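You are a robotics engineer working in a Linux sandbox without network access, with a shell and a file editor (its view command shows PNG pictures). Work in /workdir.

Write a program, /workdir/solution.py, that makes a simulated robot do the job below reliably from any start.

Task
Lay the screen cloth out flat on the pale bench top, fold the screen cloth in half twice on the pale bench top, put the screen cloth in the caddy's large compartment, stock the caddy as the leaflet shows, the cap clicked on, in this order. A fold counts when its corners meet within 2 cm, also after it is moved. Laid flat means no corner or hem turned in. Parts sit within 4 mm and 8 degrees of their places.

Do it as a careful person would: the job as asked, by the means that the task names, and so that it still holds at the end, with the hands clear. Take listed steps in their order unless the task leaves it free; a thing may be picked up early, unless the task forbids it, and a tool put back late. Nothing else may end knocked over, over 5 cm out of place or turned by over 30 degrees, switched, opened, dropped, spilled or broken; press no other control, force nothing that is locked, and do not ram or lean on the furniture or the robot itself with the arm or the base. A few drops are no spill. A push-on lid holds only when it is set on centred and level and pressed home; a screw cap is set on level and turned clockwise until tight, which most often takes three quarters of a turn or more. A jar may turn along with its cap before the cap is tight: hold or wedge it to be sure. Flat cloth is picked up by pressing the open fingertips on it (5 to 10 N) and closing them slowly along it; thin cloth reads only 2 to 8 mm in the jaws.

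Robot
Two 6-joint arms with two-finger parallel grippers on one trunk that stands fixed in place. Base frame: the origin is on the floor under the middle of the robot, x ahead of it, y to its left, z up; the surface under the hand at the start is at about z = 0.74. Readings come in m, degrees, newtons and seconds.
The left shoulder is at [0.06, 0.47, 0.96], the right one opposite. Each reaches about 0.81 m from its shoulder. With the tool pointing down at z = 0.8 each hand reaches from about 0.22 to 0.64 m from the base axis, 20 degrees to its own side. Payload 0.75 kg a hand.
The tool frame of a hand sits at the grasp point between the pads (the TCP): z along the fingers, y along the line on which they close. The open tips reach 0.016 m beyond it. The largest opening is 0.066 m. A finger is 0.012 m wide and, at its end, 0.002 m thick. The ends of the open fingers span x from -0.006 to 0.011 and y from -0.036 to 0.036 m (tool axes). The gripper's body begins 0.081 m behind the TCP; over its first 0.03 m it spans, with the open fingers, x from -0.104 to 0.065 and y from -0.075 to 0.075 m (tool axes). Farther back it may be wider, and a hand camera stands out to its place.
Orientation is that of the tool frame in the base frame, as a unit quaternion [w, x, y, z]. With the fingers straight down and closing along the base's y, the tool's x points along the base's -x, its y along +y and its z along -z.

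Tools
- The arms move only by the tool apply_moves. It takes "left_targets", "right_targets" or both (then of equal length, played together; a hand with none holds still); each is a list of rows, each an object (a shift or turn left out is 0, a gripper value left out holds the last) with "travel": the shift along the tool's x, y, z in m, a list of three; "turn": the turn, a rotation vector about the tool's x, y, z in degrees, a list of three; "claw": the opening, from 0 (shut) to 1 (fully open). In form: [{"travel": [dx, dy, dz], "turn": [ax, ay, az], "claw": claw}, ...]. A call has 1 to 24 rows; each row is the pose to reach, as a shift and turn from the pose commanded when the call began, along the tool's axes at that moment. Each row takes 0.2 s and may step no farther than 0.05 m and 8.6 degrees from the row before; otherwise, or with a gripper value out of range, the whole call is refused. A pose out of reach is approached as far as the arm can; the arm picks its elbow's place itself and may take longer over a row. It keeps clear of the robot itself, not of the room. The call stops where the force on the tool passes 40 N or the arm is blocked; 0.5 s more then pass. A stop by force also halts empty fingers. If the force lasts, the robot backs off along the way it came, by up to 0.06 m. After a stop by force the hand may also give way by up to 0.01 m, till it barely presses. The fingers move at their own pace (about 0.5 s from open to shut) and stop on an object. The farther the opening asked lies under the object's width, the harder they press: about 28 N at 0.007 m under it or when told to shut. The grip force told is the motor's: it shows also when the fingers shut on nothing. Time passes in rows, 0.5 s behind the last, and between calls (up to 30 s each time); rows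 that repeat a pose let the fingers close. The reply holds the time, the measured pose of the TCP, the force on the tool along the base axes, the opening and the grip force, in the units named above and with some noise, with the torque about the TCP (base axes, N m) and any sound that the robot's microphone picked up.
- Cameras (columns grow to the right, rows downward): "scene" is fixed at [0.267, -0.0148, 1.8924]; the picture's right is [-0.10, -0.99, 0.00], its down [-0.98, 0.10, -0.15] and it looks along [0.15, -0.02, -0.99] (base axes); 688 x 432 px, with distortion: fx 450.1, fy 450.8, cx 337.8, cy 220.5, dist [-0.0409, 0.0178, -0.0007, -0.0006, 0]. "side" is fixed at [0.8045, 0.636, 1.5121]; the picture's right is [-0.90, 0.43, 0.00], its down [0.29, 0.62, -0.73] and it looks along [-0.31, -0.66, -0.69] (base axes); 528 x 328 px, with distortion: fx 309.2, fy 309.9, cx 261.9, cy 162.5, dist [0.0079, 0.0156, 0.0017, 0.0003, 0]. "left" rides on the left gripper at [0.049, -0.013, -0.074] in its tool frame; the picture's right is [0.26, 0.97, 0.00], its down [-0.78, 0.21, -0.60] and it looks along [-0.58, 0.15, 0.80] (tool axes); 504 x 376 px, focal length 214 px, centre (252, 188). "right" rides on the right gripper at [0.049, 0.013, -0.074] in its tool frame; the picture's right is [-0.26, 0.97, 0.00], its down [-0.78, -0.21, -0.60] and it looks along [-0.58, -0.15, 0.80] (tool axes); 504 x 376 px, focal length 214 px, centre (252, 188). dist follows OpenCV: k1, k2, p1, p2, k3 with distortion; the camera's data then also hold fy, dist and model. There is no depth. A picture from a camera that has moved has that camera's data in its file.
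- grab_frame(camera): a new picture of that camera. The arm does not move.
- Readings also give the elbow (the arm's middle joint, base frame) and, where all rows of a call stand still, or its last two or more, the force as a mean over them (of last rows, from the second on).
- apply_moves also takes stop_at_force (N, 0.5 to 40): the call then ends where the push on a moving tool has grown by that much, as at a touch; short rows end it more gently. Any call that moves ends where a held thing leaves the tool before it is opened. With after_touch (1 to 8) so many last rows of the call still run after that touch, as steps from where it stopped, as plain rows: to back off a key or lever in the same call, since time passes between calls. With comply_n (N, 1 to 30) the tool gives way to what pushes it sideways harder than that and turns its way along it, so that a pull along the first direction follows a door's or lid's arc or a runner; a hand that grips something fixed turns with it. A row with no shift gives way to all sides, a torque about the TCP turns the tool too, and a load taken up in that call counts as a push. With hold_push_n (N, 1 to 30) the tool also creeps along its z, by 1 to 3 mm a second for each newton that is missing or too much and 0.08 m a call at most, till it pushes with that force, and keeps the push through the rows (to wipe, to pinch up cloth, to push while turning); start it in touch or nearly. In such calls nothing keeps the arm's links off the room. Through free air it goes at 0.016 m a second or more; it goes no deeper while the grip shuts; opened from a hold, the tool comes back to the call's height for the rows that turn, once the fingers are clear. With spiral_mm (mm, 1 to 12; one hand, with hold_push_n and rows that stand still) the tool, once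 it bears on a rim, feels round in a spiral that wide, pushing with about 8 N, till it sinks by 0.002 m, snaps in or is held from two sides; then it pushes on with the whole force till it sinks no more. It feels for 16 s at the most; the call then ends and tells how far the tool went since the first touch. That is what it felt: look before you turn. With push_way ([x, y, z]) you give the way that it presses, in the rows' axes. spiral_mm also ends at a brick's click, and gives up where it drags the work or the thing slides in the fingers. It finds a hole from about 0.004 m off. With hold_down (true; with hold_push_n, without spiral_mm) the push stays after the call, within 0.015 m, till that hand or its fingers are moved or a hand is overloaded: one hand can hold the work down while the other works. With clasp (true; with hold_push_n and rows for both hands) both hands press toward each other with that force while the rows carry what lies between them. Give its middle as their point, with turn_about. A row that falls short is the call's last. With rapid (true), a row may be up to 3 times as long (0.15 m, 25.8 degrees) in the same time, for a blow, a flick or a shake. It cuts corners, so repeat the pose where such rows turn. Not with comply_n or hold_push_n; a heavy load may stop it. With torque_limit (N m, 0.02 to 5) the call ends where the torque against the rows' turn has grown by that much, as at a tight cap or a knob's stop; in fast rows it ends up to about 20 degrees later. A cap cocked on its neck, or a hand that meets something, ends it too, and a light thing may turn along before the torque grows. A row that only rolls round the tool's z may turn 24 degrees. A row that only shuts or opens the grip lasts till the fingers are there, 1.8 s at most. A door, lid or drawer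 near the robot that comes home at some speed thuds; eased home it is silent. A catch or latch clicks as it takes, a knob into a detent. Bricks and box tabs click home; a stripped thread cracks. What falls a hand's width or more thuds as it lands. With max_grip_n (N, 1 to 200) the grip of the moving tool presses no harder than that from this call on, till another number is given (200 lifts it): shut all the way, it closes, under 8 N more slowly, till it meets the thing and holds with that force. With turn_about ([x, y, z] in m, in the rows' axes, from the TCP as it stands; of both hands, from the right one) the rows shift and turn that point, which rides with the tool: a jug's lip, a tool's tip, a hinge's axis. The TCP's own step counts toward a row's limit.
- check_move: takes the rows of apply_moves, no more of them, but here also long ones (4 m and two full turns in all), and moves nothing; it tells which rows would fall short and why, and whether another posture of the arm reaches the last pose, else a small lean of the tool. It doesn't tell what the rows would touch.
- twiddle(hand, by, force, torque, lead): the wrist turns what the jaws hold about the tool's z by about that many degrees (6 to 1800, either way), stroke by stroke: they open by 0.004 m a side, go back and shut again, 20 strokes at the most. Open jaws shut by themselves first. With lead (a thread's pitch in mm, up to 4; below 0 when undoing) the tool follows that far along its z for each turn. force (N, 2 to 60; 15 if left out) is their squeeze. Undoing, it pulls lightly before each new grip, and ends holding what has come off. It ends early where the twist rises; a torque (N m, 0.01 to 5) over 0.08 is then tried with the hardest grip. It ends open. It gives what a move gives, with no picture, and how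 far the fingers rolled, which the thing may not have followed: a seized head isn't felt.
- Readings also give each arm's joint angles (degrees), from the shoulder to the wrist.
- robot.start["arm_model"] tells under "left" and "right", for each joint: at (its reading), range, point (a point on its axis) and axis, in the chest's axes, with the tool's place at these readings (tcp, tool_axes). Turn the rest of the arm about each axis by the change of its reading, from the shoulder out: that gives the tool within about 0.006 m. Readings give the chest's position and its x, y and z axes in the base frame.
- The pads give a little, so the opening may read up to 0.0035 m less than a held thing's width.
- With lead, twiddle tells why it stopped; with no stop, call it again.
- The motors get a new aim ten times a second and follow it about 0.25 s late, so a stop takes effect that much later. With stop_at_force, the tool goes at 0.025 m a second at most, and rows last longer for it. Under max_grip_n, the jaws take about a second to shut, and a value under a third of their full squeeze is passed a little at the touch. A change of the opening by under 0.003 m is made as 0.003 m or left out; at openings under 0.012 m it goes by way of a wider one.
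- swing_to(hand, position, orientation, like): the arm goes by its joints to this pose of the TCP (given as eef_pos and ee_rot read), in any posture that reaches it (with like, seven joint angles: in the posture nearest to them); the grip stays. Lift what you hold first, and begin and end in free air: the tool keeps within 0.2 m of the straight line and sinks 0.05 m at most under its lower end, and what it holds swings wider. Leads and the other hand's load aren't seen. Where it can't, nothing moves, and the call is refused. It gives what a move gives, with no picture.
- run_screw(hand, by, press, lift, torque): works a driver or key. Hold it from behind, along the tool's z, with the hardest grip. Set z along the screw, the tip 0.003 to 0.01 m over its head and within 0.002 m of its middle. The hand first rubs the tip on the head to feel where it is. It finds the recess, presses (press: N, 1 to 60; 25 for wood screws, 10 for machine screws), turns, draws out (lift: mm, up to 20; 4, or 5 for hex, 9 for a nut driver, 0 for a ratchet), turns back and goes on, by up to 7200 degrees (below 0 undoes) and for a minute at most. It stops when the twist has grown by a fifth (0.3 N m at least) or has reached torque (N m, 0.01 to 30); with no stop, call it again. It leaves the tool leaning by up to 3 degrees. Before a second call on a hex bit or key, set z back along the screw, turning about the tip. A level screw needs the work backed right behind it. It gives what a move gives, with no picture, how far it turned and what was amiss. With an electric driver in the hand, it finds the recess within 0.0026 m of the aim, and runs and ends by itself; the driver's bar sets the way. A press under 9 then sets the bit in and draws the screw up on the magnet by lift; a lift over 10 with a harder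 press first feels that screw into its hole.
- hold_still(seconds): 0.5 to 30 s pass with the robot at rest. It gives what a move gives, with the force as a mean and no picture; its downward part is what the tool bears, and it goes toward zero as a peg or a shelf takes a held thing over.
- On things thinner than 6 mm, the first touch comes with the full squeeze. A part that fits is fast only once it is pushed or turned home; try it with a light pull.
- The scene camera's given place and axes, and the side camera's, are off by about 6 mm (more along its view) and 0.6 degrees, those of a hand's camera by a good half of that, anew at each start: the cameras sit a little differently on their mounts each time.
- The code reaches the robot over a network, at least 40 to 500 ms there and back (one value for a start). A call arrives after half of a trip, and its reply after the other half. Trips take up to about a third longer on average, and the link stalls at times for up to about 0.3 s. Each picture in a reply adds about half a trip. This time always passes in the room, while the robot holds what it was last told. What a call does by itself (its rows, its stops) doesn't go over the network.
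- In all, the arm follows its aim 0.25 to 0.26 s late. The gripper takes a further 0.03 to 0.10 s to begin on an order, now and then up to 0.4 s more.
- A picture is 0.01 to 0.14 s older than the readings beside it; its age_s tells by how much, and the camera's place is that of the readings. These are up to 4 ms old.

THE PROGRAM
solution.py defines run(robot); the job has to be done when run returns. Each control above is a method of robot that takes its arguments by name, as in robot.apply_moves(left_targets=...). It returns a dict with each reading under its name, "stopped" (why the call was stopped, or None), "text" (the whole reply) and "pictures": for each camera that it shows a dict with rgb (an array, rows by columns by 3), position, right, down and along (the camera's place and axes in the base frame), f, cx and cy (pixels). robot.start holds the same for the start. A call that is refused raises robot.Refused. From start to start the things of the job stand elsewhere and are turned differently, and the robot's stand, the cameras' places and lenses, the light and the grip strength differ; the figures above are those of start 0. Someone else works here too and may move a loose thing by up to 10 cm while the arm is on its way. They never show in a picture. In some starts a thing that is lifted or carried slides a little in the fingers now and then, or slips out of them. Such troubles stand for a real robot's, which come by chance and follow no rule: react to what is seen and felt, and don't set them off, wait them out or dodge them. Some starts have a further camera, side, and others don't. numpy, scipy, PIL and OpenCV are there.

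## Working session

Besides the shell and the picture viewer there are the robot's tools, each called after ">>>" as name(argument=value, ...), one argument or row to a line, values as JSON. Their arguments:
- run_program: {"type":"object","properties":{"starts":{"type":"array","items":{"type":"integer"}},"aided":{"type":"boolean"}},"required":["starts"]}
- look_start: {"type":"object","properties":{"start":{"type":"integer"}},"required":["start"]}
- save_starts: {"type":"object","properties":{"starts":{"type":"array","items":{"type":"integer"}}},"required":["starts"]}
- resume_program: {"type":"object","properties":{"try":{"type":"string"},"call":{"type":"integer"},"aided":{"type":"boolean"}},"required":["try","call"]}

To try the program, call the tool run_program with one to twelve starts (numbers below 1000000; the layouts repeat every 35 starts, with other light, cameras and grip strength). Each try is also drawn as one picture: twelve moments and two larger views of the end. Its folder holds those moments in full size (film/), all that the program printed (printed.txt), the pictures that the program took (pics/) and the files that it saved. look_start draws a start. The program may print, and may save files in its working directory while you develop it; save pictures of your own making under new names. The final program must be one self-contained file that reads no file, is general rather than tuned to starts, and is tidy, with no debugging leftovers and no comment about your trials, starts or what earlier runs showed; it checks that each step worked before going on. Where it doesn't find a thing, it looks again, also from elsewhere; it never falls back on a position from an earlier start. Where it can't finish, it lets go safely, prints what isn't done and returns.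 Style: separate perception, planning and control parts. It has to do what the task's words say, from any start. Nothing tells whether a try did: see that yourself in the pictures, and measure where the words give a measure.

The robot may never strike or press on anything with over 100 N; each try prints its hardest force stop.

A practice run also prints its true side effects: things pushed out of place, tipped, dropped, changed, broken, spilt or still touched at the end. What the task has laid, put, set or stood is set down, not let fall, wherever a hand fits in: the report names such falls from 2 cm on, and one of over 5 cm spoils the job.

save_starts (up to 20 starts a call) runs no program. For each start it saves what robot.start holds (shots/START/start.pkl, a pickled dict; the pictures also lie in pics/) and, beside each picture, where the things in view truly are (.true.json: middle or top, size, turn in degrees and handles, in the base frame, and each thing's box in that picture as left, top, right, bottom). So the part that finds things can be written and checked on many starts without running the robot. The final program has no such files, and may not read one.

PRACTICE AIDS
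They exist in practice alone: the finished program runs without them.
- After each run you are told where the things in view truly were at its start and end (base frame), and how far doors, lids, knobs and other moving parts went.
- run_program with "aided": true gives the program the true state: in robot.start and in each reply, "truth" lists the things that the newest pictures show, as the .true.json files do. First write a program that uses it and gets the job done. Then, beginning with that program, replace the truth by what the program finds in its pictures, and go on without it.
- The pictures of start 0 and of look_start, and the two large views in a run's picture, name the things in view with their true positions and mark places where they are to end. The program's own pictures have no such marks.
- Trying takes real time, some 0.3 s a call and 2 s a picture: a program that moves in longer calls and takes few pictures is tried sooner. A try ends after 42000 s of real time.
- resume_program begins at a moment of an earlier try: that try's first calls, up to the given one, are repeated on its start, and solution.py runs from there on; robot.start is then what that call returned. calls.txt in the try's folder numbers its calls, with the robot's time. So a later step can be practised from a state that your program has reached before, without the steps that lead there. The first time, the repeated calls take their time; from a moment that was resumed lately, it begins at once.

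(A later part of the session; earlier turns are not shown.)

View /workdir/view/a.png

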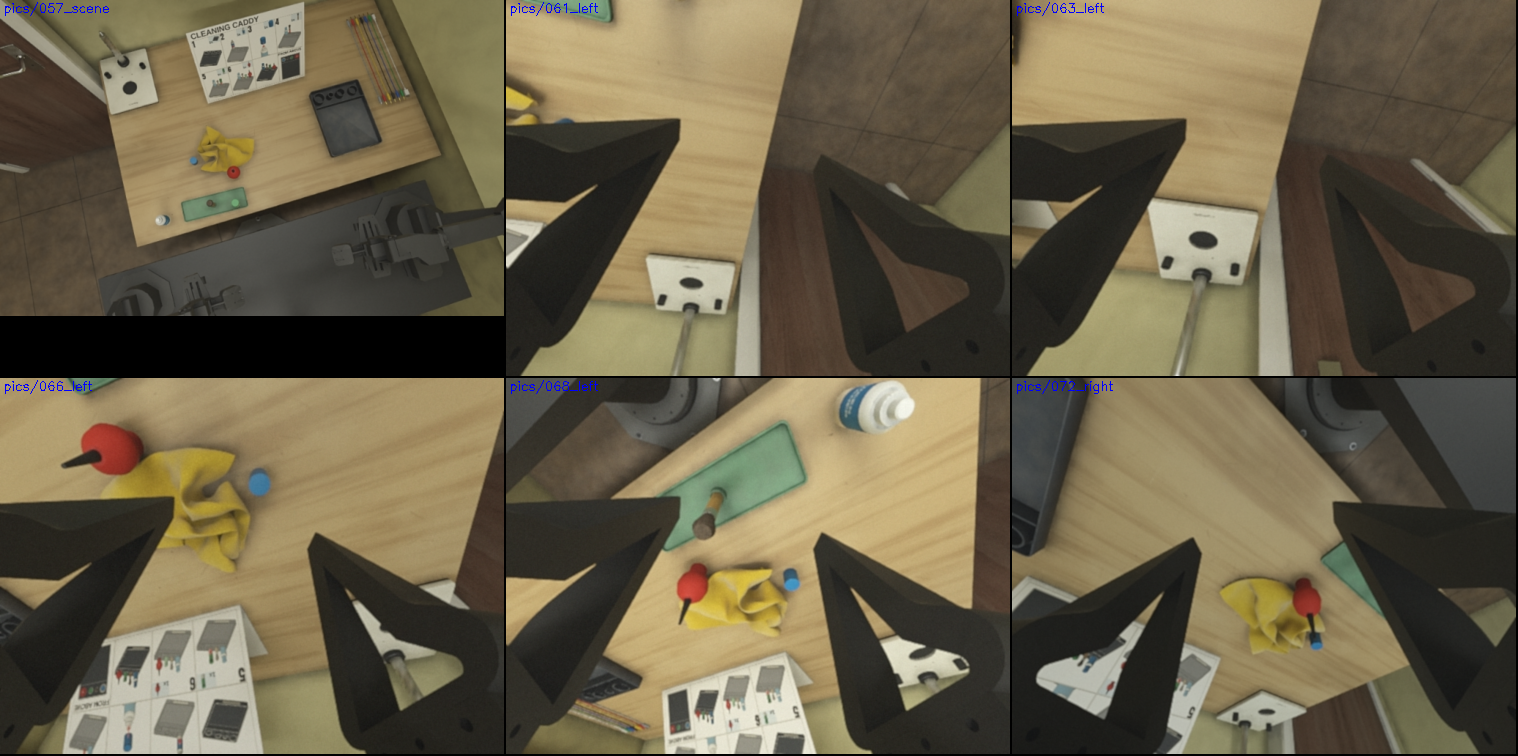

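```bash
cd /workdir/dev; cat > a95.py <<'E'
from off import *
d='/workdir/runs/114_start504'; v=scene(d,57); b=S.Bench(v)
t=S.resting(S.TUBE,np.array([.297,.076]),.744)
p=v.project(t.at(0.09)).round().astype(int); print(p)
np.set_printoptions(precision=2)
T=S.tints(v)
for c in range(3): print(T[p[1]-6:p[1]+9,p[0]-7:p[0]+8,c])
print(S.colour_match(v,'green')[p[1]-6:p[1]+9,p[0]-7:p[0]+8])
f=S.find_part(v,S.TUBE,b.floor_at,[t]); print(f and (f.foot,f.tilt,f.score))
im=cv2.resize(v.rgb[p[1]-30:p[1]+30,p[0]-80:p[0]+30].astype(np.uint8),None,fx=10,fy=10,interpolation=cv2.INTER_CUBIC); Image.fromarray(im).save('/workdir/view/a.png')
E
rm -f ../view/a.png; python3 a95.py; ls ../shots | wc -l; ls ../shots | tr '\n' ' '; ls ../shots/0
```

```text
[321 276]
[[-0.35 -0.36 -0.36 -0.37 -0.38 -0.39 -0.4  -0.41 -0.41 -0.4  -0.39 -0.38 -0.37 -0.37 -0.36]
 [-0.35 -0.36 -0.37 -0.39 -0.41 -0.43 -0.44 -0.45 -0.44 -0.44 -0.42 -0.4  -0.38 -0.37 -0.36]
 [-0.35 -0.37 -0.39 -0.42 -0.44 -0.46 -0.47 -0.47 -0.47 -0.46 -0.45 -0.42 -0.4  -0.38 -0.36]
 [-0.35 -0.38 -0.42 -0.45 -0.47 -0.48 -0.48 -0.49 -0.48 -0.48 -0.47 -0.45 -0.41 -0.38 -0.36]
 [-0.36 -0.39 -0.44 -0.47 -0.48 -0.49 -0.5  -0.5  -0.49 -0.48 -0.47 -0.46 -0.42 -0.39 -0.36]
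 [-0.36 -0.41 -0.45 -0.47 -0.49 -0.5  -0.5  -0.5  -0.5  -0.49 -0.48 -0.46 -0.43 -0.39 -0.36]
 [-0.36 -0.41 -0.45 -0.48 -0.5  -0.5  -0.5  -0.5  -0.5  -0.49 -0.48 -0.46 -0.43 -0.39 -0.36]
 [-0.36 -0.41 -0.45 -0.48 -0.5  -0.5  -0.51 -0.51 -0.5  -0.49 -0.48 -0.46 -0.43 -0.38 -0.36]
 [-0.36 -0.41 -0.45 -0.48 -0.49 -0.5  -0.5  -0.5  -0.5  -0.49 -0.48 -0.45 -0.41 -0.37 -0.35]
 [-0.36 -0.4  -0.45 -0.47 -0.49 -0.49 -0.5  -0.5  -0.49 -0.49 -0.47 -0.43 -0.38 -0.34 -0.34]
 [-0.35 -0.38 -0.43 -0.46 -0.48 -0.49 -0.49 -0.49 -0.48 -0.47 -0.45 -0.41 -0.35 -0.33 -0.34]
 [-0.35 -0.36 -0.4  -0.44 -0.47 -0.48 -0.48 -0.48 -0.47 -0.45 -0.42 -0.37 -0.34 -0.33 -0.34]
 [-0.34 -0.35 -0.37 -0.39 -0.43 -0.45 -0.46 -0.46 -0.44 -0.41 -0.36 -0.34 -0.33 -0.32 -0.32]
 [-0.34 -0.34 -0.35 -0.36 -0.38 -0.4  -0.41 -0.4  -0.38 -0.35 -0.32 -0.3  -0.29 -0.27 -0.25]
 [-0.34 -0.34 -0.34 -0.34 -0.35 -0.36 -0.35 -0.34 -0.31 -0.28 -0.24 -0.22 -0.2  -0.18 -0.16]]
[[-0.11 -0.11 -0.1  -0.1  -0.09 -0.08 -0.07 -0.06 -0.07 -0.08 -0.09 -0.09 -0.1  -0.1  -0.11]
 [-0.11 -0.11 -0.09 -0.08 -0.06 -0.05 -0.04 -0.04 -0.04 -0.05 -0.06 -0.08 -0.09 -0.1  -0.1 ]
 [-0.11 -0.1  -0.07 -0.05 -0.04 -0.03 -0.03 -0.03 -0.03 -0.03 -0.04 -0.06 -0.08 -0.09 -0.1 ]
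 [-0.11 -0.08 -0.05 -0.03 -0.03 -0.02 -0.02 -0.02 -0.02 -0.02 -0.03 -0.04 -0.06 -0.08 -0.1 ]
 [-0.1  -0.07 -0.04 -0.02 -0.02 -0.01 -0.01 -0.01 -0.01 -0.02 -0.02 -0.03 -0.04 -0.07 -0.09]
 [-0.09 -0.06 -0.03 -0.02 -0.01 -0.01 -0.01 -0.01 -0.01 -0.01 -0.02 -0.02 -0.03 -0.05 -0.09]
 [-0.09 -0.06 -0.03 -0.02 -0.01 -0.   -0.   -0.   -0.   -0.01 -0.01 -0.01 -0.01 -0.04 -0.08]
 [-0.09 -0.06 -0.03 -0.02 -0.01 -0.   -0.   -0.   -0.   -0.01 -0.01  0.   -0.   -0.04 -0.08]
 [-0.09 -0.06 -0.03 -0.02 -0.01 -0.01 -0.   -0.   -0.01 -0.01 -0.    0.01 -0.01 -0.04 -0.08]
 [-0.1  -0.07 -0.03 -0.02 -0.01 -0.01 -0.01 -0.01 -0.01 -0.    0.01  0.01 -0.02 -0.06 -0.08]
 [-0.1  -0.08 -0.04 -0.02 -0.01 -0.01 -0.01 -0.01 -0.01  0.01  0.02  0.01 -0.03 -0.07 -0.09]
 [-0.1  -0.09 -0.06 -0.03 -0.02 -0.01 -0.01 -0.    0.01  0.02  0.01 -0.01 -0.04 -0.07 -0.09]
 [-0.11 -0.1  -0.09 -0.07 -0.04 -0.02 -0.01  0.    0.01  0.   -0.02 -0.04 -0.05 -0.07 -0.07]
 [-0.11 -0.11 -0.11 -0.09 -0.07 -0.05 -0.03 -0.02 -0.01 -0.02 -0.03 -0.04 -0.05 -0.06 -0.07]
 [-0.11 -0.11 -0.1  -0.09 -0.08 -0.06 -0.05 -0.04 -0.04 -0.04 -0.05 -0.06 -0.07 -0.07 -0.08]]
[[-0.02 -0.02 -0.03 -0.04 -0.05 -0.06 -0.07 -0.07 -0.07 -0.08 -0.09 -0.09 -0.09 -0.09 -0.09]
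 [-0.03 -0.03 -0.03 -0.03 -0.02 -0.    0.01  0.   -0.01 -0.04 -0.07 -0.09 -0.11 -0.11 -0.11]
 [-0.03 -0.03 -0.03  0.    0.05  0.09  0.11  0.12  0.1   0.05 -0.02 -0.08 -0.12 -0.14 -0.14]
 [-0.04 -0.03  0.    0.06  0.13  0.16  0.18  0.18  0.17  0.13  0.06 -0.03 -0.11 -0.15 -0.16]
 [-0.04 -0.01  0.05  0.13  0.17  0.19  0.2   0.2   0.2   0.18  0.13  0.03 -0.09 -0.15 -0.17]
 [-0.04  0.    0.09  0.16  0.19  0.2   0.2   0.2   0.2   0.19  0.16  0.07 -0.07 -0.16 -0.18]
 [-0.05  0.01  0.11  0.17  0.2   0.2   0.2   0.2   0.2   0.2   0.17  0.08 -0.07 -0.18 -0.2 ]
 [-0.05  0.01  0.1   0.17  0.2   0.2   0.2   0.2   0.2   0.19  0.17  0.06 -0.09 -0.18 -0.21]
 [-0.05 -0.01  0.07  0.15  0.19  0.2   0.2   0.2   0.2   0.19  0.14  0.03 -0.1  -0.18 -0.21]
 [-0.06 -0.04  0.01  0.09  0.16  0.19  0.2   0.2   0.19  0.17  0.09 -0.02 -0.11 -0.19 -0.23]
 [-0.08 -0.08 -0.06 -0.01  0.08  0.14  0.17  0.16  0.14  0.08 -0.01 -0.11 -0.18 -0.23 -0.26]
 [-0.1  -0.11 -0.13 -0.11 -0.06  0.01  0.05  0.04 -0.   -0.07 -0.13 -0.2  -0.28 -0.31 -0.31]
 [-0.11 -0.14 -0.16 -0.18 -0.18 -0.16 -0.14 -0.15 -0.19 -0.23 -0.25 -0.3  -0.37 -0.38 -0.35]
 [-0.12 -0.15 -0.18 -0.21 -0.24 -0.26 -0.28 -0.31 -0.34 -0.37 -0.39 -0.41 -0.41 -0.37 -0.31]
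 [-0.14 -0.17 -0.2  -0.24 -0.28 -0.32 -0.36 -0.38 -0.39 -0.41 -0.39 -0.34 -0.29 -0.22 -0.17]]
[[-1.   -1.   -1.   -1.   -1.   -0.89 -0.67 -0.57 -0.62 -0.79 -1.   -1.   -1.   -1.   -1.  ]
 [-1.   -1.   -1.   -0.81 -0.44 -0.17 -0.05 -0.   -0.04 -0.18 -0.46 -0.89 -1.   -1.   -1.  ]
 [-1.   -1.   -0.73 -0.17  0.05  0.14  0.18  0.2   0.18  0.11 -0.04 -0.37 -0.9  -1.   -1.  ]
 [-1.   -1.   -0.21  0.13  0.21  0.24  0.25  0.25  0.23  0.2   0.14 -0.03 -0.51 -1.   -1.  ]
 [-1.   -0.66  0.05  0.22  0.25  0.26  0.26  0.25  0.25  0.24  0.22  0.13 -0.21 -0.94 -1.  ]
 [-1.   -0.39  0.14  0.25  0.27  0.26  0.26  0.26  0.26  0.26  0.26  0.23  0.01 -0.66 -1.  ]
 [-1.   -0.27  0.17  0.25  0.27  0.26  0.26  0.26  0.27  0.27  0.29  0.31  0.17 -0.48 -1.  ]
 [-1.   -0.27  0.17  0.25  0.26  0.26  0.26  0.27  0.27  0.27  0.31  0.36  0.26 -0.44 -1.  ]
 [-1.   -0.37  0.14  0.24  0.26  0.26  0.27  0.26  0.26  0.28  0.33  0.41  0.25 -0.66 -1.  ]
 [-1.   -0.63  0.06  0.22  0.25  0.26  0.27  0.26  0.26  0.3   0.38  0.47 -0.06 -0.97 -1.  ]
 [-1.   -1.   -0.18  0.14  0.22  0.25  0.26  0.27  0.29  0.35  0.44  0.4  -0.48 -0.96 -1.  ]
 [-1.   -1.   -0.73 -0.12  0.11  0.2   0.24  0.27  0.3   0.35  0.32 -0.08 -0.56 -0.79 -0.89]
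 [-1.   -1.   -1.   -0.8  -0.28 -0.02  0.1   0.15  0.16  0.07 -0.3  -0.5  -0.51 -0.61 -0.69]
 [-1.   -1.   -1.   -1.   -0.91 -0.52 -0.31 -0.21 -0.21 -0.28 -0.51 -0.66 -0.7  -0.55 -0.44]
 [-1.   -1.   -1.   -1.   -0.94 -0.7  -0.54 -0.44 -0.55 -0.66 -0.6  -0.44 -0.43 -0.46 -0.5 ]]
(array([0.3 , 0.08, 0.74]), 0.0, np.float64(0.17246556775323277))
75
0 1 10 11 12 13 14 15 16 17 18 19 2 20 21 22 23 24 25 26 27 28 29 3 30 31 32 33 34 4 5 500 501 502 503 504 505 506 507 508 509 510 511 512 513 514 515 516 517 518 519 520 521 522 523 524 525 526 527 528 529 530 531 532 533 534 535 536 537 538 539 6 7 8 9 pics
start.pklTraceback (most recent call last):
  File "/workdir/dev/a95.py", line 10, in <module>
    im=cv2.resize(v.rgb[p[1]-30:p[1]+30,p[0]-80:p[0]+30].astype(np.uint8),None,fx=10,fy=10,interpolation=cv2.INTER_CUBIC); Image.fromarray(im).save('/workdir/view/a.png')
       ^^^
NameError: name 'cv2' is not defined
```

View /workdir/view/a.png

```text
The path /workdir/view/a.png does not exist. Please provide a valid path.
```

```bash
cd /workdir/dev; ls ../shots/pics | head -8; ls ../shots/500 ../shots/504; python3 - <<'E'
import json,glob
f=sorted(glob.glob('/workdir/shots/**/*scene.true.json',recursive=True)); print(len(f),f[:3])
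print(json.load(open(f[0])))
E
```

```text
../shots/500:
pics
start.pkl

../shots/504:
pics
start.pkl
75 ['/workdir/shots/0/pics/000_scene.true.json', '/workdir/shots/1/pics/000_scene.true.json', '/workdir/shots/10/pics/000_scene.true.json']
{'time_s': 0.0, 'things': [{'name': 'screen cloth', 'centre': [0.488, 0.124, 0.759], 'corners': [[0.393, 0.064, 0.764], [0.432, -0.009, 0.767], [0.597, 0.109, 0.745], [0.482, 0.215, 0.745]], 'top_z': 0.809, 'own_corners': [[0.597, 0.109, 0.745], [0.553, 0.144, 0.741], [0.482, 0.215, 0.745], [0.432, -0.009, 0.767]], 'lies_open': 0.31, 'box': [237, 168, 324, 242]}, {'name': 'pale bench top', 'top': [0.645, -0.14, 0.74], 'size': [1.24, 0.79], 'yaw': 90.0}, {'name': "caddy's large compartment", 'top': [0.464, -0.435, 0.744], 'size': [0.202, 0.2], 'yaw': -90.0}, {'name': 'screen cleaner', 'centre': [0.41, 0.305, 0.799], 'size': [0.036, 0.036, 0.118], 'yaw': 159.0, 'tilt': 0, 'foot_top_z': [0.74, 0.858], 'box': [194, 236, 212, 253]}, {'name': 'dusting brush', 'centre': [0.33, 0.185, 0.8], 'size': [0.024, 0.024, 0.112], 'yaw': -90.0, 'tilt': 0, 'foot_top_z': [0.744, 0.856], 'box': [240, 265, 256, 276]}, {'name': 'swab tube', 'centre': [0.348, 0.106, 0.789], 'size': [0.027, 0.027, 0.09], 'yaw': -46.0, 'tilt': 0, 'foot_top_z': [0.744, 0.834], 'box': [273, 254, 288, 267]}, {'name': 'air bulb', 'centre': [0.304, -0.095, 0.801], 'size': [0.05, 0.05, 0.122], 'yaw': -39.0, 'tilt': 0, 'foot_top_z': [0.74, 0.862], 'box': [354, 260, 374, 280]}, {'name': 'pump cap', 'centre': [0.425, 0.205, 0.755], 'size': [0.027, 0.027, 0.031], 'yaw': 130.0, 'tilt': 0, 'foot_top_z': [0.74, 0.771], 'box': [236, 230, 248, 241]}, {'name': 'supplies tray', 'centre': [0.33, 0.18, 0.749], 'size': [0.25, 0.08, 0.018], 'yaw': -90.0, 'tilt': 0, 'foot_top_z': [0.74, 0.758], 'box':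 [206, 251, 305, 293]}]}ls: cannot access '../shots/pics': No such file or directory
```

```bash
cd /workdir/dev; cat > a96.py <<'E'
from off import *
import cv2
np.set_printoptions(precision=2)
def load(s):
    p='/workdir/shots/%d/pics/000_scene'%s
    v=S.View({**json.load(open(p+'.json')),'rgb':np.array(Image.open(p+'.png').convert('RGB'),np.float32)})
    return v,{t['name']:t for t in json.load(open(p+'.true.json'))['things']}
ST=[*range(35),*range(500,540)]
if __name__=='__main__':
  for s in ST:
    v,T=load(s); t=T.get('swab tube'); tr=T.get('supplies tray')
    if not t or 'box' not in t: print(s,'none'); continue
    x0,y0,x1,y1=t['box']; ti=S.tints(v)[y0:y1+1,x0:x1+1].reshape(-1,3)
    g=-ti[:,0]+ti[:,1]; k=np.argsort(-g)[:15]; m=S.colour_match(v,'green')[y0:y1+1,x0:x1+1].ravel()
    trc=None
    if tr and 'box' in tr:
        x0,y0,x1,y1=tr['box']; a=S.tints(v)[y0:y1+1,x0:x1+1].reshape(-1,3); a=a[(a[:,0]<-0.2)&(a[:,2]>-0.35)&(a[:,1]>-0.22)]; trc=np.median(a,0) if len(a)>100 else None
    print(s,t['tilt'],'TRAY' if t['foot_top_z'][0]>0.742 else '    ',np.median(ti[k],0),'m %.2f'%np.median(m[k]),'tray',trc)
E
python3 a96.py
```

```text
0 0 TRAY [-0.52  0.12 -0.24] m 1.00 tray [-0.35 -0.1  -0.08]
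1 0      [-0.35  0.01  0.09] m 1.00 tray [-0.29 -0.06 -0.09]
2 0 TRAY [-0.62  0.21 -0.32] m 1.00 tray [-0.33 -0.09 -0.16]
3 0      [-0.73  0.14  0.14] m 0.93 tray [-0.37 -0.1  -0.08]
4 0      [-0.66  0.11  0.08] m 1.00 tray [-0.36 -0.1  -0.06]
5 0      [-0.58  0.2  -0.31] m 1.00 tray [-0.35 -0.11 -0.03]
6 0      [-0.68  0.15  0.1 ] m 1.00 tray [-0.35 -0.1  -0.02]
7 0      [-0.65  0.11 -0.05] m 1.00 tray [-0.36 -0.12 -0.  ]
8 0      [-0.55  0.22 -0.39] m 1.00 tray [-0.32 -0.09 -0.06]
9 0 TRAY [-0.53  0.07  0.02] m 0.82 tray [-0.31 -0.09 -0.12]
10 0      [-0.61  0.08  0.11] m 0.77 tray [-0.36 -0.1  -0.13]
11 0 TRAY [-0.58  0.07  0.12] m 0.62 tray [-0.34 -0.11 -0.  ]
12 0      [-0.72  0.2  -0.07] m 1.00 tray [-0.33 -0.1   0.  ]
13 0      [-0.69  0.18 -0.13] m 1.00 tray [-0.33 -0.1  -0.13]
14 0 TRAY [-0.6   0.09  0.06] m 0.85 tray [-0.35 -0.1  -0.1 ]
15 0 TRAY [-0.64  0.1   0.07] m 0.97 tray [-0.36 -0.1  -0.1 ]
16 0      [-0.5   0.03  0.18] m 0.43 tray [-0.35 -0.09 -0.07]
17 0      [-0.55  0.07  0.09] m 0.71 tray [-0.35 -0.08 -0.08]
18 0      [-0.61  0.11  0.09] m 0.98 tray [-0.33 -0.09 -0.19]
19 0      [-0.62  0.11  0.11] m 1.00 tray [-0.34 -0.08 -0.11]
20 0      [-0.58  0.09 -0.04] m 0.89 tray [-0.33 -0.11 -0.09]
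21 0      [-0.57  0.18 -0.16] m 1.00 tray [-0.3  -0.1  -0.04]
22 0      [-0.49  0.32 -0.39] m 0.84 tray [-0.33 -0.08 -0.11]
23 0      [-0.66  0.13  0.06] m 1.00 tray [-0.36 -0.1  -0.09]
24 0      [-0.53  0.18 -0.16] m 1.00 tray [-0.31 -0.07 -0.13]
25 0      [-0.63  0.1   0.15] m 0.90 tray [-0.36 -0.1  -0.1 ]
26 0      [-0.55  0.03  0.21] m 0.41 tray [-0.36 -0.11 -0.  ]
27 90      [-0.49  0.1  -0.12] m 1.00 tray [-0.33 -0.08 -0.09]
28 0 TRAY [-0.5   0.12 -0.12] m 1.00 tray [-0.35 -0.11 -0.1 ]
29 0      [-0.62  0.14 -0.05] m 1.00 tray [-0.33 -0.08 -0.1 ]
30 0      [-0.55  0.06  0.07] m 0.65 tray [-0.35 -0.1  -0.13]
31 0      [-0.55  0.11 -0.21] m 0.90 tray [-0.33 -0.11 -0.05]
32 0      [-0.52  0.13 -0.02] m 1.00 tray [-0.35 -0.1  -0.1 ]
33 0      [-0.65  0.1   0.08] m 0.98 tray [-0.36 -0.1  -0.09]
34 0      [-0.67  0.14  0.03] m 1.00 tray [-0.36 -0.11 -0.04]
500 0      [-0.58  0.04  0.17] m 0.50 tray [-0.37 -0.12 -0.05]
501 0 TRAY [-0.53  0.16 -0.25] m 1.00 tray [-0.35 -0.09 -0.02]
502 0      [-0.51  0.16 -0.15] m 1.00 tray [-0.33 -0.09 -0.1 ]
503 0      [-0.51  0.18 -0.18] m 0.92 tray [-0.33 -0.08 -0.18]
504 0 TRAY [-0.51 -0.    0.19] m 0.27 tray [-0.35 -0.1  -0.09]
505 0 TRAY [-0.61  0.1   0.04] m 0.99 tray [-0.35 -0.09 -0.12]
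506 0      [-0.48  0.12 -0.05] m 1.00 tray [-0.35 -0.1  -0.13]
507 0      [-0.49  0.11 -0.1 ] m 1.00 tray [-0.35 -0.11 -0.01]
508 0      [-0.59  0.11  0.05] m 0.98 tray [-0.34 -0.08 -0.21]
509 0      [-0.74  0.16  0.1 ] m 0.98 tray [-0.37 -0.11 -0.14]
510 0      [-0.55  0.06  0.07] m 0.67 tray [-0.33 -0.11 -0.11]
511 0      [-0.6   0.12  0.04] m 1.00 tray [-0.33 -0.07 -0.07]
512 0      [-0.4   0.17 -0.47] m 0.65 tray [-0.34 -0.08 -0.13]
513 0      [-0.6   0.18 -0.16] m 1.00 tray [-0.37 -0.11 -0.08]
514 0      [-0.56  0.14 -0.11] m 1.00 tray [-0.33 -0.09 -0.12]
515 0      [-0.47  0.23 -0.26] m 0.84 tray [-0.35 -0.08 -0.03]
516 0      [-0.48 -0.    0.18] m 0.32 tray [-0.35 -0.1  -0.09]
517 90      [-0.6   0.13  0.06] m 1.00 tray [-0.35 -0.1  -0.02]
518 0 TRAY [-0.44  0.05 -0.14] m 0.63 tray [-0.31 -0.09 -0.08]
519 0      [-0.58  0.12  0.04] m 1.00 tray [-0.31 -0.07 -0.14]
520 0      [-0.63  0.16 -0.12] m 1.00 tray [-0.36 -0.11 -0.07]
521 0      [-0.51  0.06 -0.03] m 0.87 tray [-0.34 -0.1  -0.15]
522 0      [-0.64  0.11  0.13] m 0.97 tray [-0.36 -0.09 -0.12]
523 0      [-0.59  0.16 -0.19] m 1.00 tray [-0.33 -0.08 -0.05]
524 0      [-0.59  0.19 -0.15] m 1.00 tray [-0.35 -0.11  0.01]
525 0 TRAY [-0.5   0.16 -0.32] m 1.00 tray [-0.32 -0.1  -0.05]
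526 0      [-0.37  0.19 -0.24] m 0.81 tray [-0.32 -0.07 -0.06]
527 0 TRAY [-0.58  0.17 -0.3 ] m 1.00 tray [-0.33 -0.1  -0.07]
528 0      [-0.64  0.09  0.18] m 0.82 tray [-0.37 -0.1  -0.03]
529 0      [-0.61  0.13  0.06] m 1.00 tray [-0.36 -0.07 -0.18]
530 0      [-0.64  0.14 -0.11] m 1.00 tray [-0.36 -0.1  -0.03]
531 0      [-0.49  0.22 -0.22] m 1.00 tray [-0.34 -0.08 -0.13]
532 0      [-0.38  0.22 -0.31] m 0.75 tray [-0.32 -0.08 -0.11]
533 0      [-0.5   0.25 -0.41] m 1.00 tray [-0.34 -0.11 -0.13]
534 0 TRAY [-0.54  0.16 -0.44] m 1.00 tray [-0.35 -0.09 -0.08]
535 0      [-0.57  0.06  0.13] m 0.62 tray [-0.34 -0.1  -0.11]
536 0 TRAY [-0.48  0.2  -0.48] m 1.00 tray [-0.33 -0.08 -0.15]
537 0      [-0.52  0.31 -0.39] m 0.96 tray [-0.35 -0.07 -0.13]
538 0      [-0.63  0.14  0.08] m 1.00 tray [-0.33 -0.1  -0.22]
539 0 TRAY [-0.51  0.3  -0.44] m 0.98 tray [-0.31 -0.07 -0.1 ]
```

```bash
cd /workdir/dev; cat > a97.py <<'E'
from a96 import *
import sys
from multiprocessing import Pool
if len(sys.argv)>1: S.PALETTE['green'].append((-0.52,0.03,0.17))
def one(s):
    v,T=load(s); b=S.Bench(v); out=[]
    for p in S.PARTS:
        t=T.get(p.name); f=b.loose.get(p)
        if t is None: out.append('%s:hid%s'%(p.name[:5],'!' if f else '')); continue
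        if f is None: out.append('%s:MISS'%p.name[:5]); continue
        e=1000*S.length(f.middle[:2]-t['centre'][:2])
        if e>30 or f.standing!=(t['tilt']<45) or (p is S.TUBE and f.score<0.5): out.append('%s:e%.0f t%.0f/%d s%.2f'%(p.name[:5],e,f.tilt,t['tilt'],f.score))
    return s,out,bool(b.tray),bool(b.caddy)
with Pool(4) as P:
    for r in P.map(one,ST):
        if r[1] or not all(r[2:]): print(r)
E
nproc; python3 a97.py; echo; python3 a97.py 1
```

```text
2
(0, ['scree:MISS', 'swab :e9 t0/0 s0.28'], True, True)
(1, ['swab :e4 t0/0 s0.25'], True, True)
(4, ['scree:MISS', 'air b:MISS'], True, True)
(6, ['pump :hid'], True, True)
(9, ['swab :e9 t0/0 s0.44'], True, True)
(11, ['swab :e17 t0/0 s0.39'], True, True)
(14, ['scree:MISS', 'swab :e3 t0/0 s0.41'], True, True)
(15, ['swab :e5 t0/0 s0.44', 'air b:MISS'], True, True)
(16, ['swab :e7 t0/0 s0.45'], True, True)
(17, ['pump :MISS', 'swab :e4 t0/0 s0.36'], True, True)
(18, ['dusti:MISS'], False, True)
(19, ['swab :e16 t0/0 s0.30'], True, True)
(20, ['swab :MISS'], True, True)
(21, ['scree:MISS', 'swab :MISS'], True, True)
(22, ['swab :e17 t0/0 s0.37'], True, True)
(23, ['scree:MISS', 'swab :e13 t0/0 s0.47'], True, True)
(24, ['swab :e6 t0/0 s0.30'], True, True)
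(25, ['pump :MISS'], True, True)
(26, ['swab :e1 t0/0 s0.42'], True, True)
(27, ['pump :MISS', 'swab :MISS', 'air b:MISS'], True, True)
(28, ['swab :e6 t0/0 s0.37'], True, True)
(30, ['scree:MISS', 'swab :e16 t0/0 s0.48'], True, True)
(31, ['air b:MISS'], True, True)
(33, ['air b:MISS'], True, True)
(34, ['air b:MISS'], True, True)
(500, ['swab :e13 t0/0 s0.48'], True, True)
(501, ['swab :e10 t0/0 s0.48'], True, True)
(502, ['scree:MISS', 'air b:MISS'], True, True)
(503, ['swab :e9 t0/0 s0.34'], True, True)
(504, ['scree:MISS', 'swab :MISS'], True, True)
(505, ['scree:MISS', 'swab :e8 t0/0 s0.44'], True, True)
(507, ['swab :e16 t0/0 s0.45'], True, True)
(508, ['swab :e3 t0/0 s0.47'], True, True)
(509, ['pump :MISS', 'swab :e15 t0/0 s0.48'], True, True)
(511, ['pump :MISS', 'swab :e3 t0/0 s0.38', 'air b:MISS'], True, True)
(512, ['swab :MISS'], True, True)
(513, ['scree:MISS'], True, True)
(514, ['scree:MISS', 'swab :e11 t0/0 s0.45'], True, True)
(515, ['swab :e9 t0/0 s0.38'], True, True)
(516, ['swab :e5 t0/0 s0.39'], True, True)
(517, ['swab :MISS'], True, True)
(518, ['swab :MISS'], True, True)
(521, ['swab :e16 t0/0 s0.30', 'air b:MISS'], True, True)
(523, ['swab :e11 t0/0 s0.45'], True, True)
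(525, ['swab :e16 t0/0 s0.31', 'air b:MISS'], True, True)
(526, ['swab :e11 t0/0 s0.39'], True, True)
(527, ['swab :e24 t0/0 s0.48'], True, True)
(529, ['swab :e12 t0/0 s0.27'], True, True)
(530, ['air b:MISS'], True, True)
(531, ['scree:MISS', 'pump :hid', 'swab :e6 t0/0 s0.45'], True, True)
(532, ['swab :e10 t0/0 s0.39'], True, True)
(533, ['swab :e10 t0/0 s0.47'], True, True)
(534, ['swab :e9 t0/0 s0.30'], True, True)
(536, ['swab :e9 t0/0 s0.48'], True, True)
(537, ['swab :e8 t0/0 s0.36'], True, True)
(538, ['dusti:MISS', 'swab :e10 t0/0 s0.46'], False, True)

(0, ['scree:MISS'], True, True)
(1, ['swab :e4 t0/0 s0.25'], True, True)
(4, ['scree:MISS', 'air b:MISS'], True, True)
(6, ['pump :hid'], True, True)
(14, ['scree:MISS'], True, True)
(15, ['air b:MISS'], True, True)
(17, ['pump :MISS', 'swab :e4 t0/0 s0.41'], True, True)
(18, ['dusti:MISS'], False, True)
(19, ['swab :e16 t0/0 s0.30'], True, True)
(20, ['swab :MISS'], True, True)
(21, ['scree:MISS', 'swab :MISS'], True, True)
(22, ['swab :e17 t0/0 s0.37'], True, True)
(23, ['scree:MISS', 'swab :e13 t0/0 s0.47'], True, True)
(24, ['swab :e6 t0/0 s0.30'], True, True)
(25, ['pump :MISS'], True, True)
(27, ['pump :MISS', 'swab :MISS', 'air b:MISS'], True, True)
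(30, ['scree:MISS'], True, True)
(31, ['air b:MISS'], True, True)
(33, ['air b:MISS'], True, True)
(34, ['air b:MISS'], True, True)
(502, ['scree:MISS', 'air b:MISS'], True, True)
(503, ['swab :e9 t0/0 s0.36'], True, True)
(504, ['scree:MISS'], True, True)
(505, ['scree:MISS'], True, True)
(508, ['swab :e3 t0/0 s0.48'], True, True)
(509, ['pump :MISS', 'swab :e15 t0/0 s0.48'], True, True)
(511, ['pump :MISS', 'swab :e3 t0/0 s0.38', 'air b:MISS'], True, True)
(512, ['swab :MISS'], True, True)
(513, ['scree:MISS'], True, True)
(514, ['scree:MISS', 'swab :e11 t0/0 s0.45'], True, True)
(515, ['swab :e9 t0/0 s0.43'], True, True)
(517, ['swab :MISS'], True, True)
(518, ['swab :MISS'], True, True)
(521, ['swab :e16 t0/0 s0.41', 'air b:MISS'], True, True)
(523, ['swab :e11 t0/0 s0.46'], True, True)
(525, ['swab :e16 t0/0 s0.47', 'air b:MISS'], True, True)
(526, ['swab :e11 t0/0 s0.44'], True, True)
(529, ['swab :e12 t0/0 s0.27'], True, True)
(530, ['air b:MISS'], True, True)
(531, ['scree:MISS', 'pump :hid', 'swab :e6 t0/0 s0.48'], True, True)
(532, ['swab :e10 t0/0 s0.41'], True, True)
(537, ['swab :e8 t0/0 s0.36'], True, True)
(538, ['dusti:MISS', 'swab :e10 t0/0 s0.46'], False, True)
```

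```bash
cd /workdir; cat src/30_plan_base.py src/31_plan_hands.py
```

```text
# ======================================================================================
# Planning: reach, room and ways through free air
# ======================================================================================

JOINT_LIMITS = np.array([[-165, 165], [-98, 67.5], [20, 170], [-120, 120], [12, 120], [-168, 168]])
SAFE_Z = BENCH_Z + 0.16           # empty fingertips at this height pass over all that stands near


def reach_left(errors, pose):
    """How many degrees the tightest joint has to spare at a pose; negative out of reach."""
    joints = errors.motor_angles(pose)
    return float(min((joints - JOINT_LIMITS[:, 0]).min(), (JOINT_LIMITS[:, 1] - joints).min()))


def ball_box(low, high, radius):
    """Balls (x, y, z, radius) that fill a box."""
    ticks = [np.linspace(a + radius, b - radius, int(np.ceil((b - a) / radius / 1.3))) for a, b in zip(low, high)]
    return np.array([[*centre, radius * 1.1] for centre in itertools.product(*ticks)])


HAND_BALLS = np.vstack([ball_box([-0.042, -0.075, -0.125], [0.042, 0.075, -0.081], 0.02),
                        ball_box([-0.04, -0.04, -0.2], [0.04, 0.04, -0.125], 0.035),
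                        ball_box([-0.116, -0.026, -0.145], [-0.04, 0.026, -0.085], 0.025),
                        ball_box([0.03, -0.03, -0.11], [0.068, 0.03, -0.066], 0.018), [[0, 0, -HAND, 0.042]]])


def hand_balls(pose, opening):
    """The hand as balls (x, y, z, radius) in the base frame. The fingers taper towards their tips."""
    rise = np.array([0.002, 0.008, 0.015, 0.024, 0.035, 0.048, 0.063, 0.08])
    radius = 0.002 + 0.19 * rise
    fingers = [np.c_[TIP[0] + edge * 0.004 + 0 * rise, sign * (opening / 2 + radius), TIP[2] - rise, radius]
               for sign in (-1, 1) for edge in (-1, 1)]
    balls = np.vstack([*fingers, HAND_BALLS])
    return np.c_[pose.point(balls[:, :3]), balls[:, 3]]


def arm_balls(side, pose, opening=FULL_OPENING):
    joints, wrist = inverse(side, pose), pose.place - HAND * pose.axes[:, 2]
    elbow = SHOULDER[side] + rot_z(MIRROR[side] * joints[0]) @ rot_y(joints[1]) @ UPPER_ARM
    return np.vstack([hand_balls(pose, opening), np.c_[np.linspace(wrist, elbow, 7), np.full(7, 0.042)]])


def arms_apart(poses):
    left, right = (arm_balls(side, poses[side]) for side in SIDES)
    return float((cdist(left[:, :3], right[:, :3]) - left[:, 3:] - right[:, 3]).min())


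def clearance(balls, solids):
    """The least distance between the balls and the solids, as far as it is under 0.03."""
    low, high = (balls[:, :3] - balls[:, 3:]).min(0), (balls[:, :3] + balls[:, 3:]).max(0)
    middle, extent = (low + high)[:2] / 2, length(high[:2] - low[:2]) / 2
    near = [solid for solid in solids if solid.top > low[2] - 0.03
            and np.hypot(*(solid.middle[:2] - middle)) < extent + np.hypot(*solid.half) + solid.radius + 0.03]
    return min([float((solid.distance(balls[:, :3]) - balls[:, 3]).min()) for solid in near], default=0.03)


def polar_pose(side, azimuth, reach, z, lean=0.0, twist=0.0):
    """A pose at an azimuth (towards the robot's middle) and a reach from the shoulder."""
    yaw = MIRROR[side] * azimuth
    return Pose(at_height(SHOULDER[side][:2] + reach * direction(yaw), z),
                hand_axes(yaw, lean) @ rot_z(-MIRROR[side] * twist))


def stowed(side):
    """Over the robot's own base, where the hand hides nothing of the bench."""
    return polar_pose(side, 88, 0.24, 1.04)


def paths_apart(paths):
    """The least distance between the arms as they follow their paths row by row."""
    count = max(len(path) for path in paths.values())
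    return min(arms_apart({side: path[min(row, len(path) - 1)] for side, path in paths.items()}) for row in range(count))


def transit(starts, goals, speed):
    """Paths that take the hands to their goals, one waiting for the other where they would meet."""
    paths = {side: around(side, starts[side], goals[side], speed) if side in goals else [starts[side]] for side in SIDES}
    options = [paths] + [{**paths, side: [starts[side]] * wait + paths[side]} for wait in (4, 8, 16, 32) for side in goals]
    for option in options:
        if paths_apart(option) > np.clip(arms_apart(starts) - 0.002, 0.004, 0.015):
            return {side: option[side] for side in goals}
    return None


def ways_home(starts, speed):
    """Each hand with its path to where it is stowed; first the one that passes the other with more room."""
    ways = [(side, around(side, starts[side], stowed(side), speed)) for side in SIDES]
    return sorted(ways, key=lambda way: -paths_apart({**{side: [starts[side]] for side in SIDES}, way[0]: way[1]}))


# ======================================================================================
# Planning: pinches, and ways for one or two hands that hold the cloth
# ======================================================================================

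PINCH_OPENING = 0.035
ROW_STEP = 0.03
WRIST_REACH = 0.592


def lean_to_reach(side, tips, hand=HAND + TIP[2], reach=WRIST_REACH):
    """How far the fingers must lean away from the shoulder to bring their tips to these points; 180 out of reach."""
    way = np.asarray(tips) - SHOULDER[side]
    share = (length(way) ** 2 + hand ** 2 - reach ** 2) / (2 * hand * length(way))
    lean = np.degrees(np.arctan2(way[..., 2], length(way[..., :2])) + np.arcsin(np.clip(share, -1, 1)))
    return np.where(share < 0.99, lean, 180.0)


def reaching(errors, tip, yaw, tilt=0.0, roll=0.0):
    """A pose with the fingers tilted towards the heading yaw and rolled to the right of it,
    and leaning outwards no more than they must; or None."""
    radial = rot_z(heading(tip - SHOULDER[errors.side]))
    axes = radial.T @ hand_axes(yaw, tilt) @ rot_x(roll)
    out, across, up = axes[:, 2] * (HAND + TIP[2])
    least = lean_to_reach(errors.side, tip, np.hypot(out, up), np.sqrt(WRIST_REACH ** 2 - across ** 2))
    for lean in np.arange(max(least - np.degrees(np.arctan2(out, -up)), 0), 95, 2.0):
        pose = Pose.with_tip(tip, radial @ rot_y(-lean) @ axes)
        if reach_left(errors, pose) > 1.5:
            return pose
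    return None


def level_tilt(side, tip, yaw):
    """The least tilt with which level fingertips reach a point; 0 if there is none."""
    tilts = np.array(sorted(range(-32, 42, 2), key=abs))
    wrists = [Pose.with_tip(tip, hand_axes(yaw, tilt)).point([0, 0, -HAND]) for tilt in tilts]
    return float(tilts[np.argmax(length(np.array(wrists) - SHOULDER[side]) < WRIST_REACH)])


def filled_in(keys, turning=6.0):
    """Rows from key to key; a key is x, y, z, a heading, and anything else that changes evenly."""
    keys = np.array(keys, float)
    counts = np.maximum(length(np.diff(keys[:, :3], axis=0)) / ROW_STEP, abs(np.diff(keys[:, 3])) / turning).astype(int) + 1
    return np.vstack([np.linspace(a, b, count + 1)[1:] for a, b, count in zip(keys, keys[1:], counts)])


def hand_path(errors, rows):
    """Poses for rows of x, y, z, yaw, tilt and perhaps roll; None if one is out of reach."""
    path = []
    for row in rows:
        path.append(reaching(errors, np.array(row[:3]), *row[3:]))
        if path[-1] is None:
            return None
    return path


def bar_tip(side, key):
    """Where a hand's tips are for a key of the bar: the middle, heading and length of the line from left to right."""
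    return np.r_[key[:2] + MIRROR[side] * key[4] / 2 * direction(key[3]), key[2]]


def bar_paths(errors, keys, twists, tilts=(0, 0)):
    """Poses of both hands for keys of the bar. Near the bench they tilt further, if that keeps the fingertips level."""
    paths = {}
    low = np.array(keys)[:, 2] < BENCH_Z + 0.05
    level = [max([tilt] + [level_tilt(side, bar_tip(side, key), key[3] + twists[side]) for key in np.array(keys)[low]], key=abs)
             for side, tilt in zip(SIDES, tilts)]
    rows = filled_in(np.c_[keys, np.where(low[:, None], level, tilts)])
    for i, side in enumerate(SIDES):
        paths[side] = hand_path(errors[side], [[*bar_tip(side, row), row[3] + twists[side], row[5 + i]] for row in rows])
        if paths[side] is None:
            return None
    return paths


def paths_clear(paths, solids, margin=0.003):
    """Whether there are paths, and hands with shut fingers keep clear of each other and of the solids on them."""
    if paths is None or None in paths.values():
        return False
    some = {side: path[::-2] for side, path in paths.items()}
    return (all(clearance(hand_balls(pose, 0.004), solids) > margin for path in some.values() for pose in path)
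            and (len(some) == 1 or paths_apart(some) > 0.008))


@dataclass
class Spot:
    """A place on the cloth to pinch. The fingers raise a ridge with this heading, give or take the slack."""
    place: np.ndarray
    ridge: float
    slack: float = 30.0
    opening: float = PINCH_OPENING
    floor: float = BENCH_Z


@dataclass
class Pinch:
    """A way to pinch a spot with both fingertips on the bench."""
    place: np.ndarray
    yaw: float
    tilt: float
    opening: float
    cost: float = 0.0
    floor: float = BENCH_Z
    roll: float = 0.0

    def above(self, height):
        """The pose with the fingertips' lowest edge so high over the floor."""
        lowest = 0.005 * abs(np.sin(np.radians(self.tilt)))
        return Pose.with_tip(at_height(self.place, self.floor + height + lowest), hand_axes(self.yaw, self.tilt) @ rot_x(self.roll))

    def dipping(self, way, angle):
        """The same with the hand rolled, so that the finger on the side of the heading way is the lower."""
        return replace(self, roll=angle * np.sign(wrap(way - self.yaw)))

    def key(self, height):
        return [*self.place, self.floor + height, self.yaw, self.tilt]

    def hovering(self, errors):
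        return reaching(errors, at_height(self.place, SAFE_Z), self.yaw, self.tilt)

    def possible(self, errors, solids):
        return (all(reach_left(errors, self.above(height)) > 1 for height in (-0.004, 0.035))
                and self.hovering(errors) is not None
                and all(clearance(hand_balls(self.above(height), self.opening + 0.004), solids) > 0.003
                        for height in (0, 0.03, 0.07)))


def pinches(errors, spot, solids):
    """The ways for one hand to pinch a spot, best first."""
    found, radial = [], heading(spot.place - SHOULDER[errors.side][:2])
    if lean_to_reach(errors.side, at_height(spot.place, BENCH_Z)) > 42:
        return found
    for flip, off in itertools.product((0, 180), np.arange(-90, 90, 15.0)):
        yaw = radial + wrap(spot.ridge + flip + off - radial)
        least = level_tilt(errors.side, at_height(spot.place, BENCH_Z), yaw)
        for tilt in (least + np.copysign(more, least) for more in (0, 12, 24)) if abs(off) <= spot.slack else ():
            cost = (off / 40) ** 2 + (tilt / 35) ** 2 + ((yaw - radial) / 200) ** 2
            option = Pinch(spot.place, yaw, tilt, spot.opening, cost, spot.floor)
            if abs(tilt) < 42 and option.possible(errors, solids):
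                found.append(option)
                break
    return sorted(found, key=lambda option: option.cost)


def both_fit(errors, grips):
    """Whether the hands can come to their pinches together."""
    over = {side: grip.hovering(errors[side]) for side, grip in grips.items()}
    return (min(arms_apart(over), arms_apart({side: grip.above(0) for side, grip in grips.items()})) > 0.016
            and transit({side: stowed(side) for side in SIDES}, over, 0.25) is not None)


def pinch_pairs(errors, spots, solids):
    """The ways to pinch two spots, the first with the left hand, best first."""
    left = pinches(errors["left"], spots[0], solids)
    right = pinches(errors["right"], spots[1], solids) if left else []
    for pair in sorted(itertools.product(left, right), key=lambda pair: pair[0].cost + pair[1].cost):
        if both_fit(errors, dict(zip(SIDES, pair))):
            yield dict(zip(SIDES, pair))


def bar_between(grips, height=0.0):
    """The key of the bar between two pinches, and each hand's yaw against it."""
    left, right = (grips[side].place for side in SIDES)
    way = -90 + wrap(heading(right - left) + 90)
    return np.r_[(left + right) / 2, BENCH_Z + height, way, length(right - left)], {side: grips[side].yaw - way for side in SIDES}


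def room_at(bench, places):
    """How far places on the bench are from its edges and from the things on it."""
    solids = [bench.tray, bench.caddy, *bench.standing()]
    return np.min([solid.beside(places) - 0.06 * (solid.top > CARRY_Z) for solid in solids]
                  + [places[..., 0] - bench.corner[0] + 0.005, bench.corner[0] + 0.46 - places[..., 0]], axis=0)


def over_work_area(errors, bench, z):
    place = bench.work_area().middle / 2 + [0.18, 0.01 - 0.05 * MIRROR[errors.side]]
    return reaching(errors, at_height(place, z), heading(place - SHOULDER[errors.side][:2]))


def paying_out(hang, end=0.008):
    """Ways back from the end, and heights, along which a hanging cloth first grazes the bench and is then paid out."""
    return [(hang + 0.04, hang + 0.012), (hang - 0.025, hang - 0.02), (0.42 * hang, max(0.55 * hang, end + 0.03)), (0.0, end)]


@dataclass
class Trail:
    """How a hanging cloth is to be laid down behind the fingertips."""
    steps: list             # the fingertips' ways back from the end, and their heights
    shape: list             # the cloth's outline about the end: ahead, to the left
    ways: dict              # the headings in which the fingertips may travel, each with a cost
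    rate: object = None     # gives further costs for ends and a heading, if it matters where the cloth lies

    def keys(self, end, way, *rest):
        return np.array([[*(end - back * direction(way)), BENCH_Z + height, *rest] for back, height in self.steps])

    def sites(self, bench, sides, gap=0.0):
        """Costs, ends and headings, best first."""
        grid = Grid(bench.place(0.02, 0.84), bench.place(0.42, 0.26), 0.0125)
        ends, sites = grid.xy.reshape(-1, 2), []
        outline = resampled(np.array(self.shape), 0.03)
        for way, cost in self.ways.items():
            room = room_at(bench, ends[:, None] + outline @ rot_z(way)[:2, :2].T).min(1)
            cost = cost + (self.rate(ends, way) if self.rate else 0) + (np.maximum(0.022 - room, 0) / 0.012) ** 2
            for side, (back, height) in itertools.product(sides, (self.steps[0], (0, 0.008))):
                tips = ends - back * direction(way) + [0, -MIRROR[side] * gap / 2] @ rot_z(wrap(way, 180))[:2, :2].T
                lean = np.maximum(lean_to_reach(side, at_height(tips, BENCH_Z + height)), 0)
                cost = cost + (lean / (25 if back == 0 else 60)) ** 2 + 50 * (lean > (42 if back == 0 else 90))
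                cost = cost + (np.maximum(tips[:, 0] - bench.corner[0] - 0.44, 0) / 0.01) ** 2 + (np.maximum(0.23 - tips[:, 0], 0) / 0.02) ** 2
            sites += [(cost[i], ends[i], way) for i in np.argsort(cost)[:40:5]]
        return sorted(sites, key=lambda site: site[0])
```

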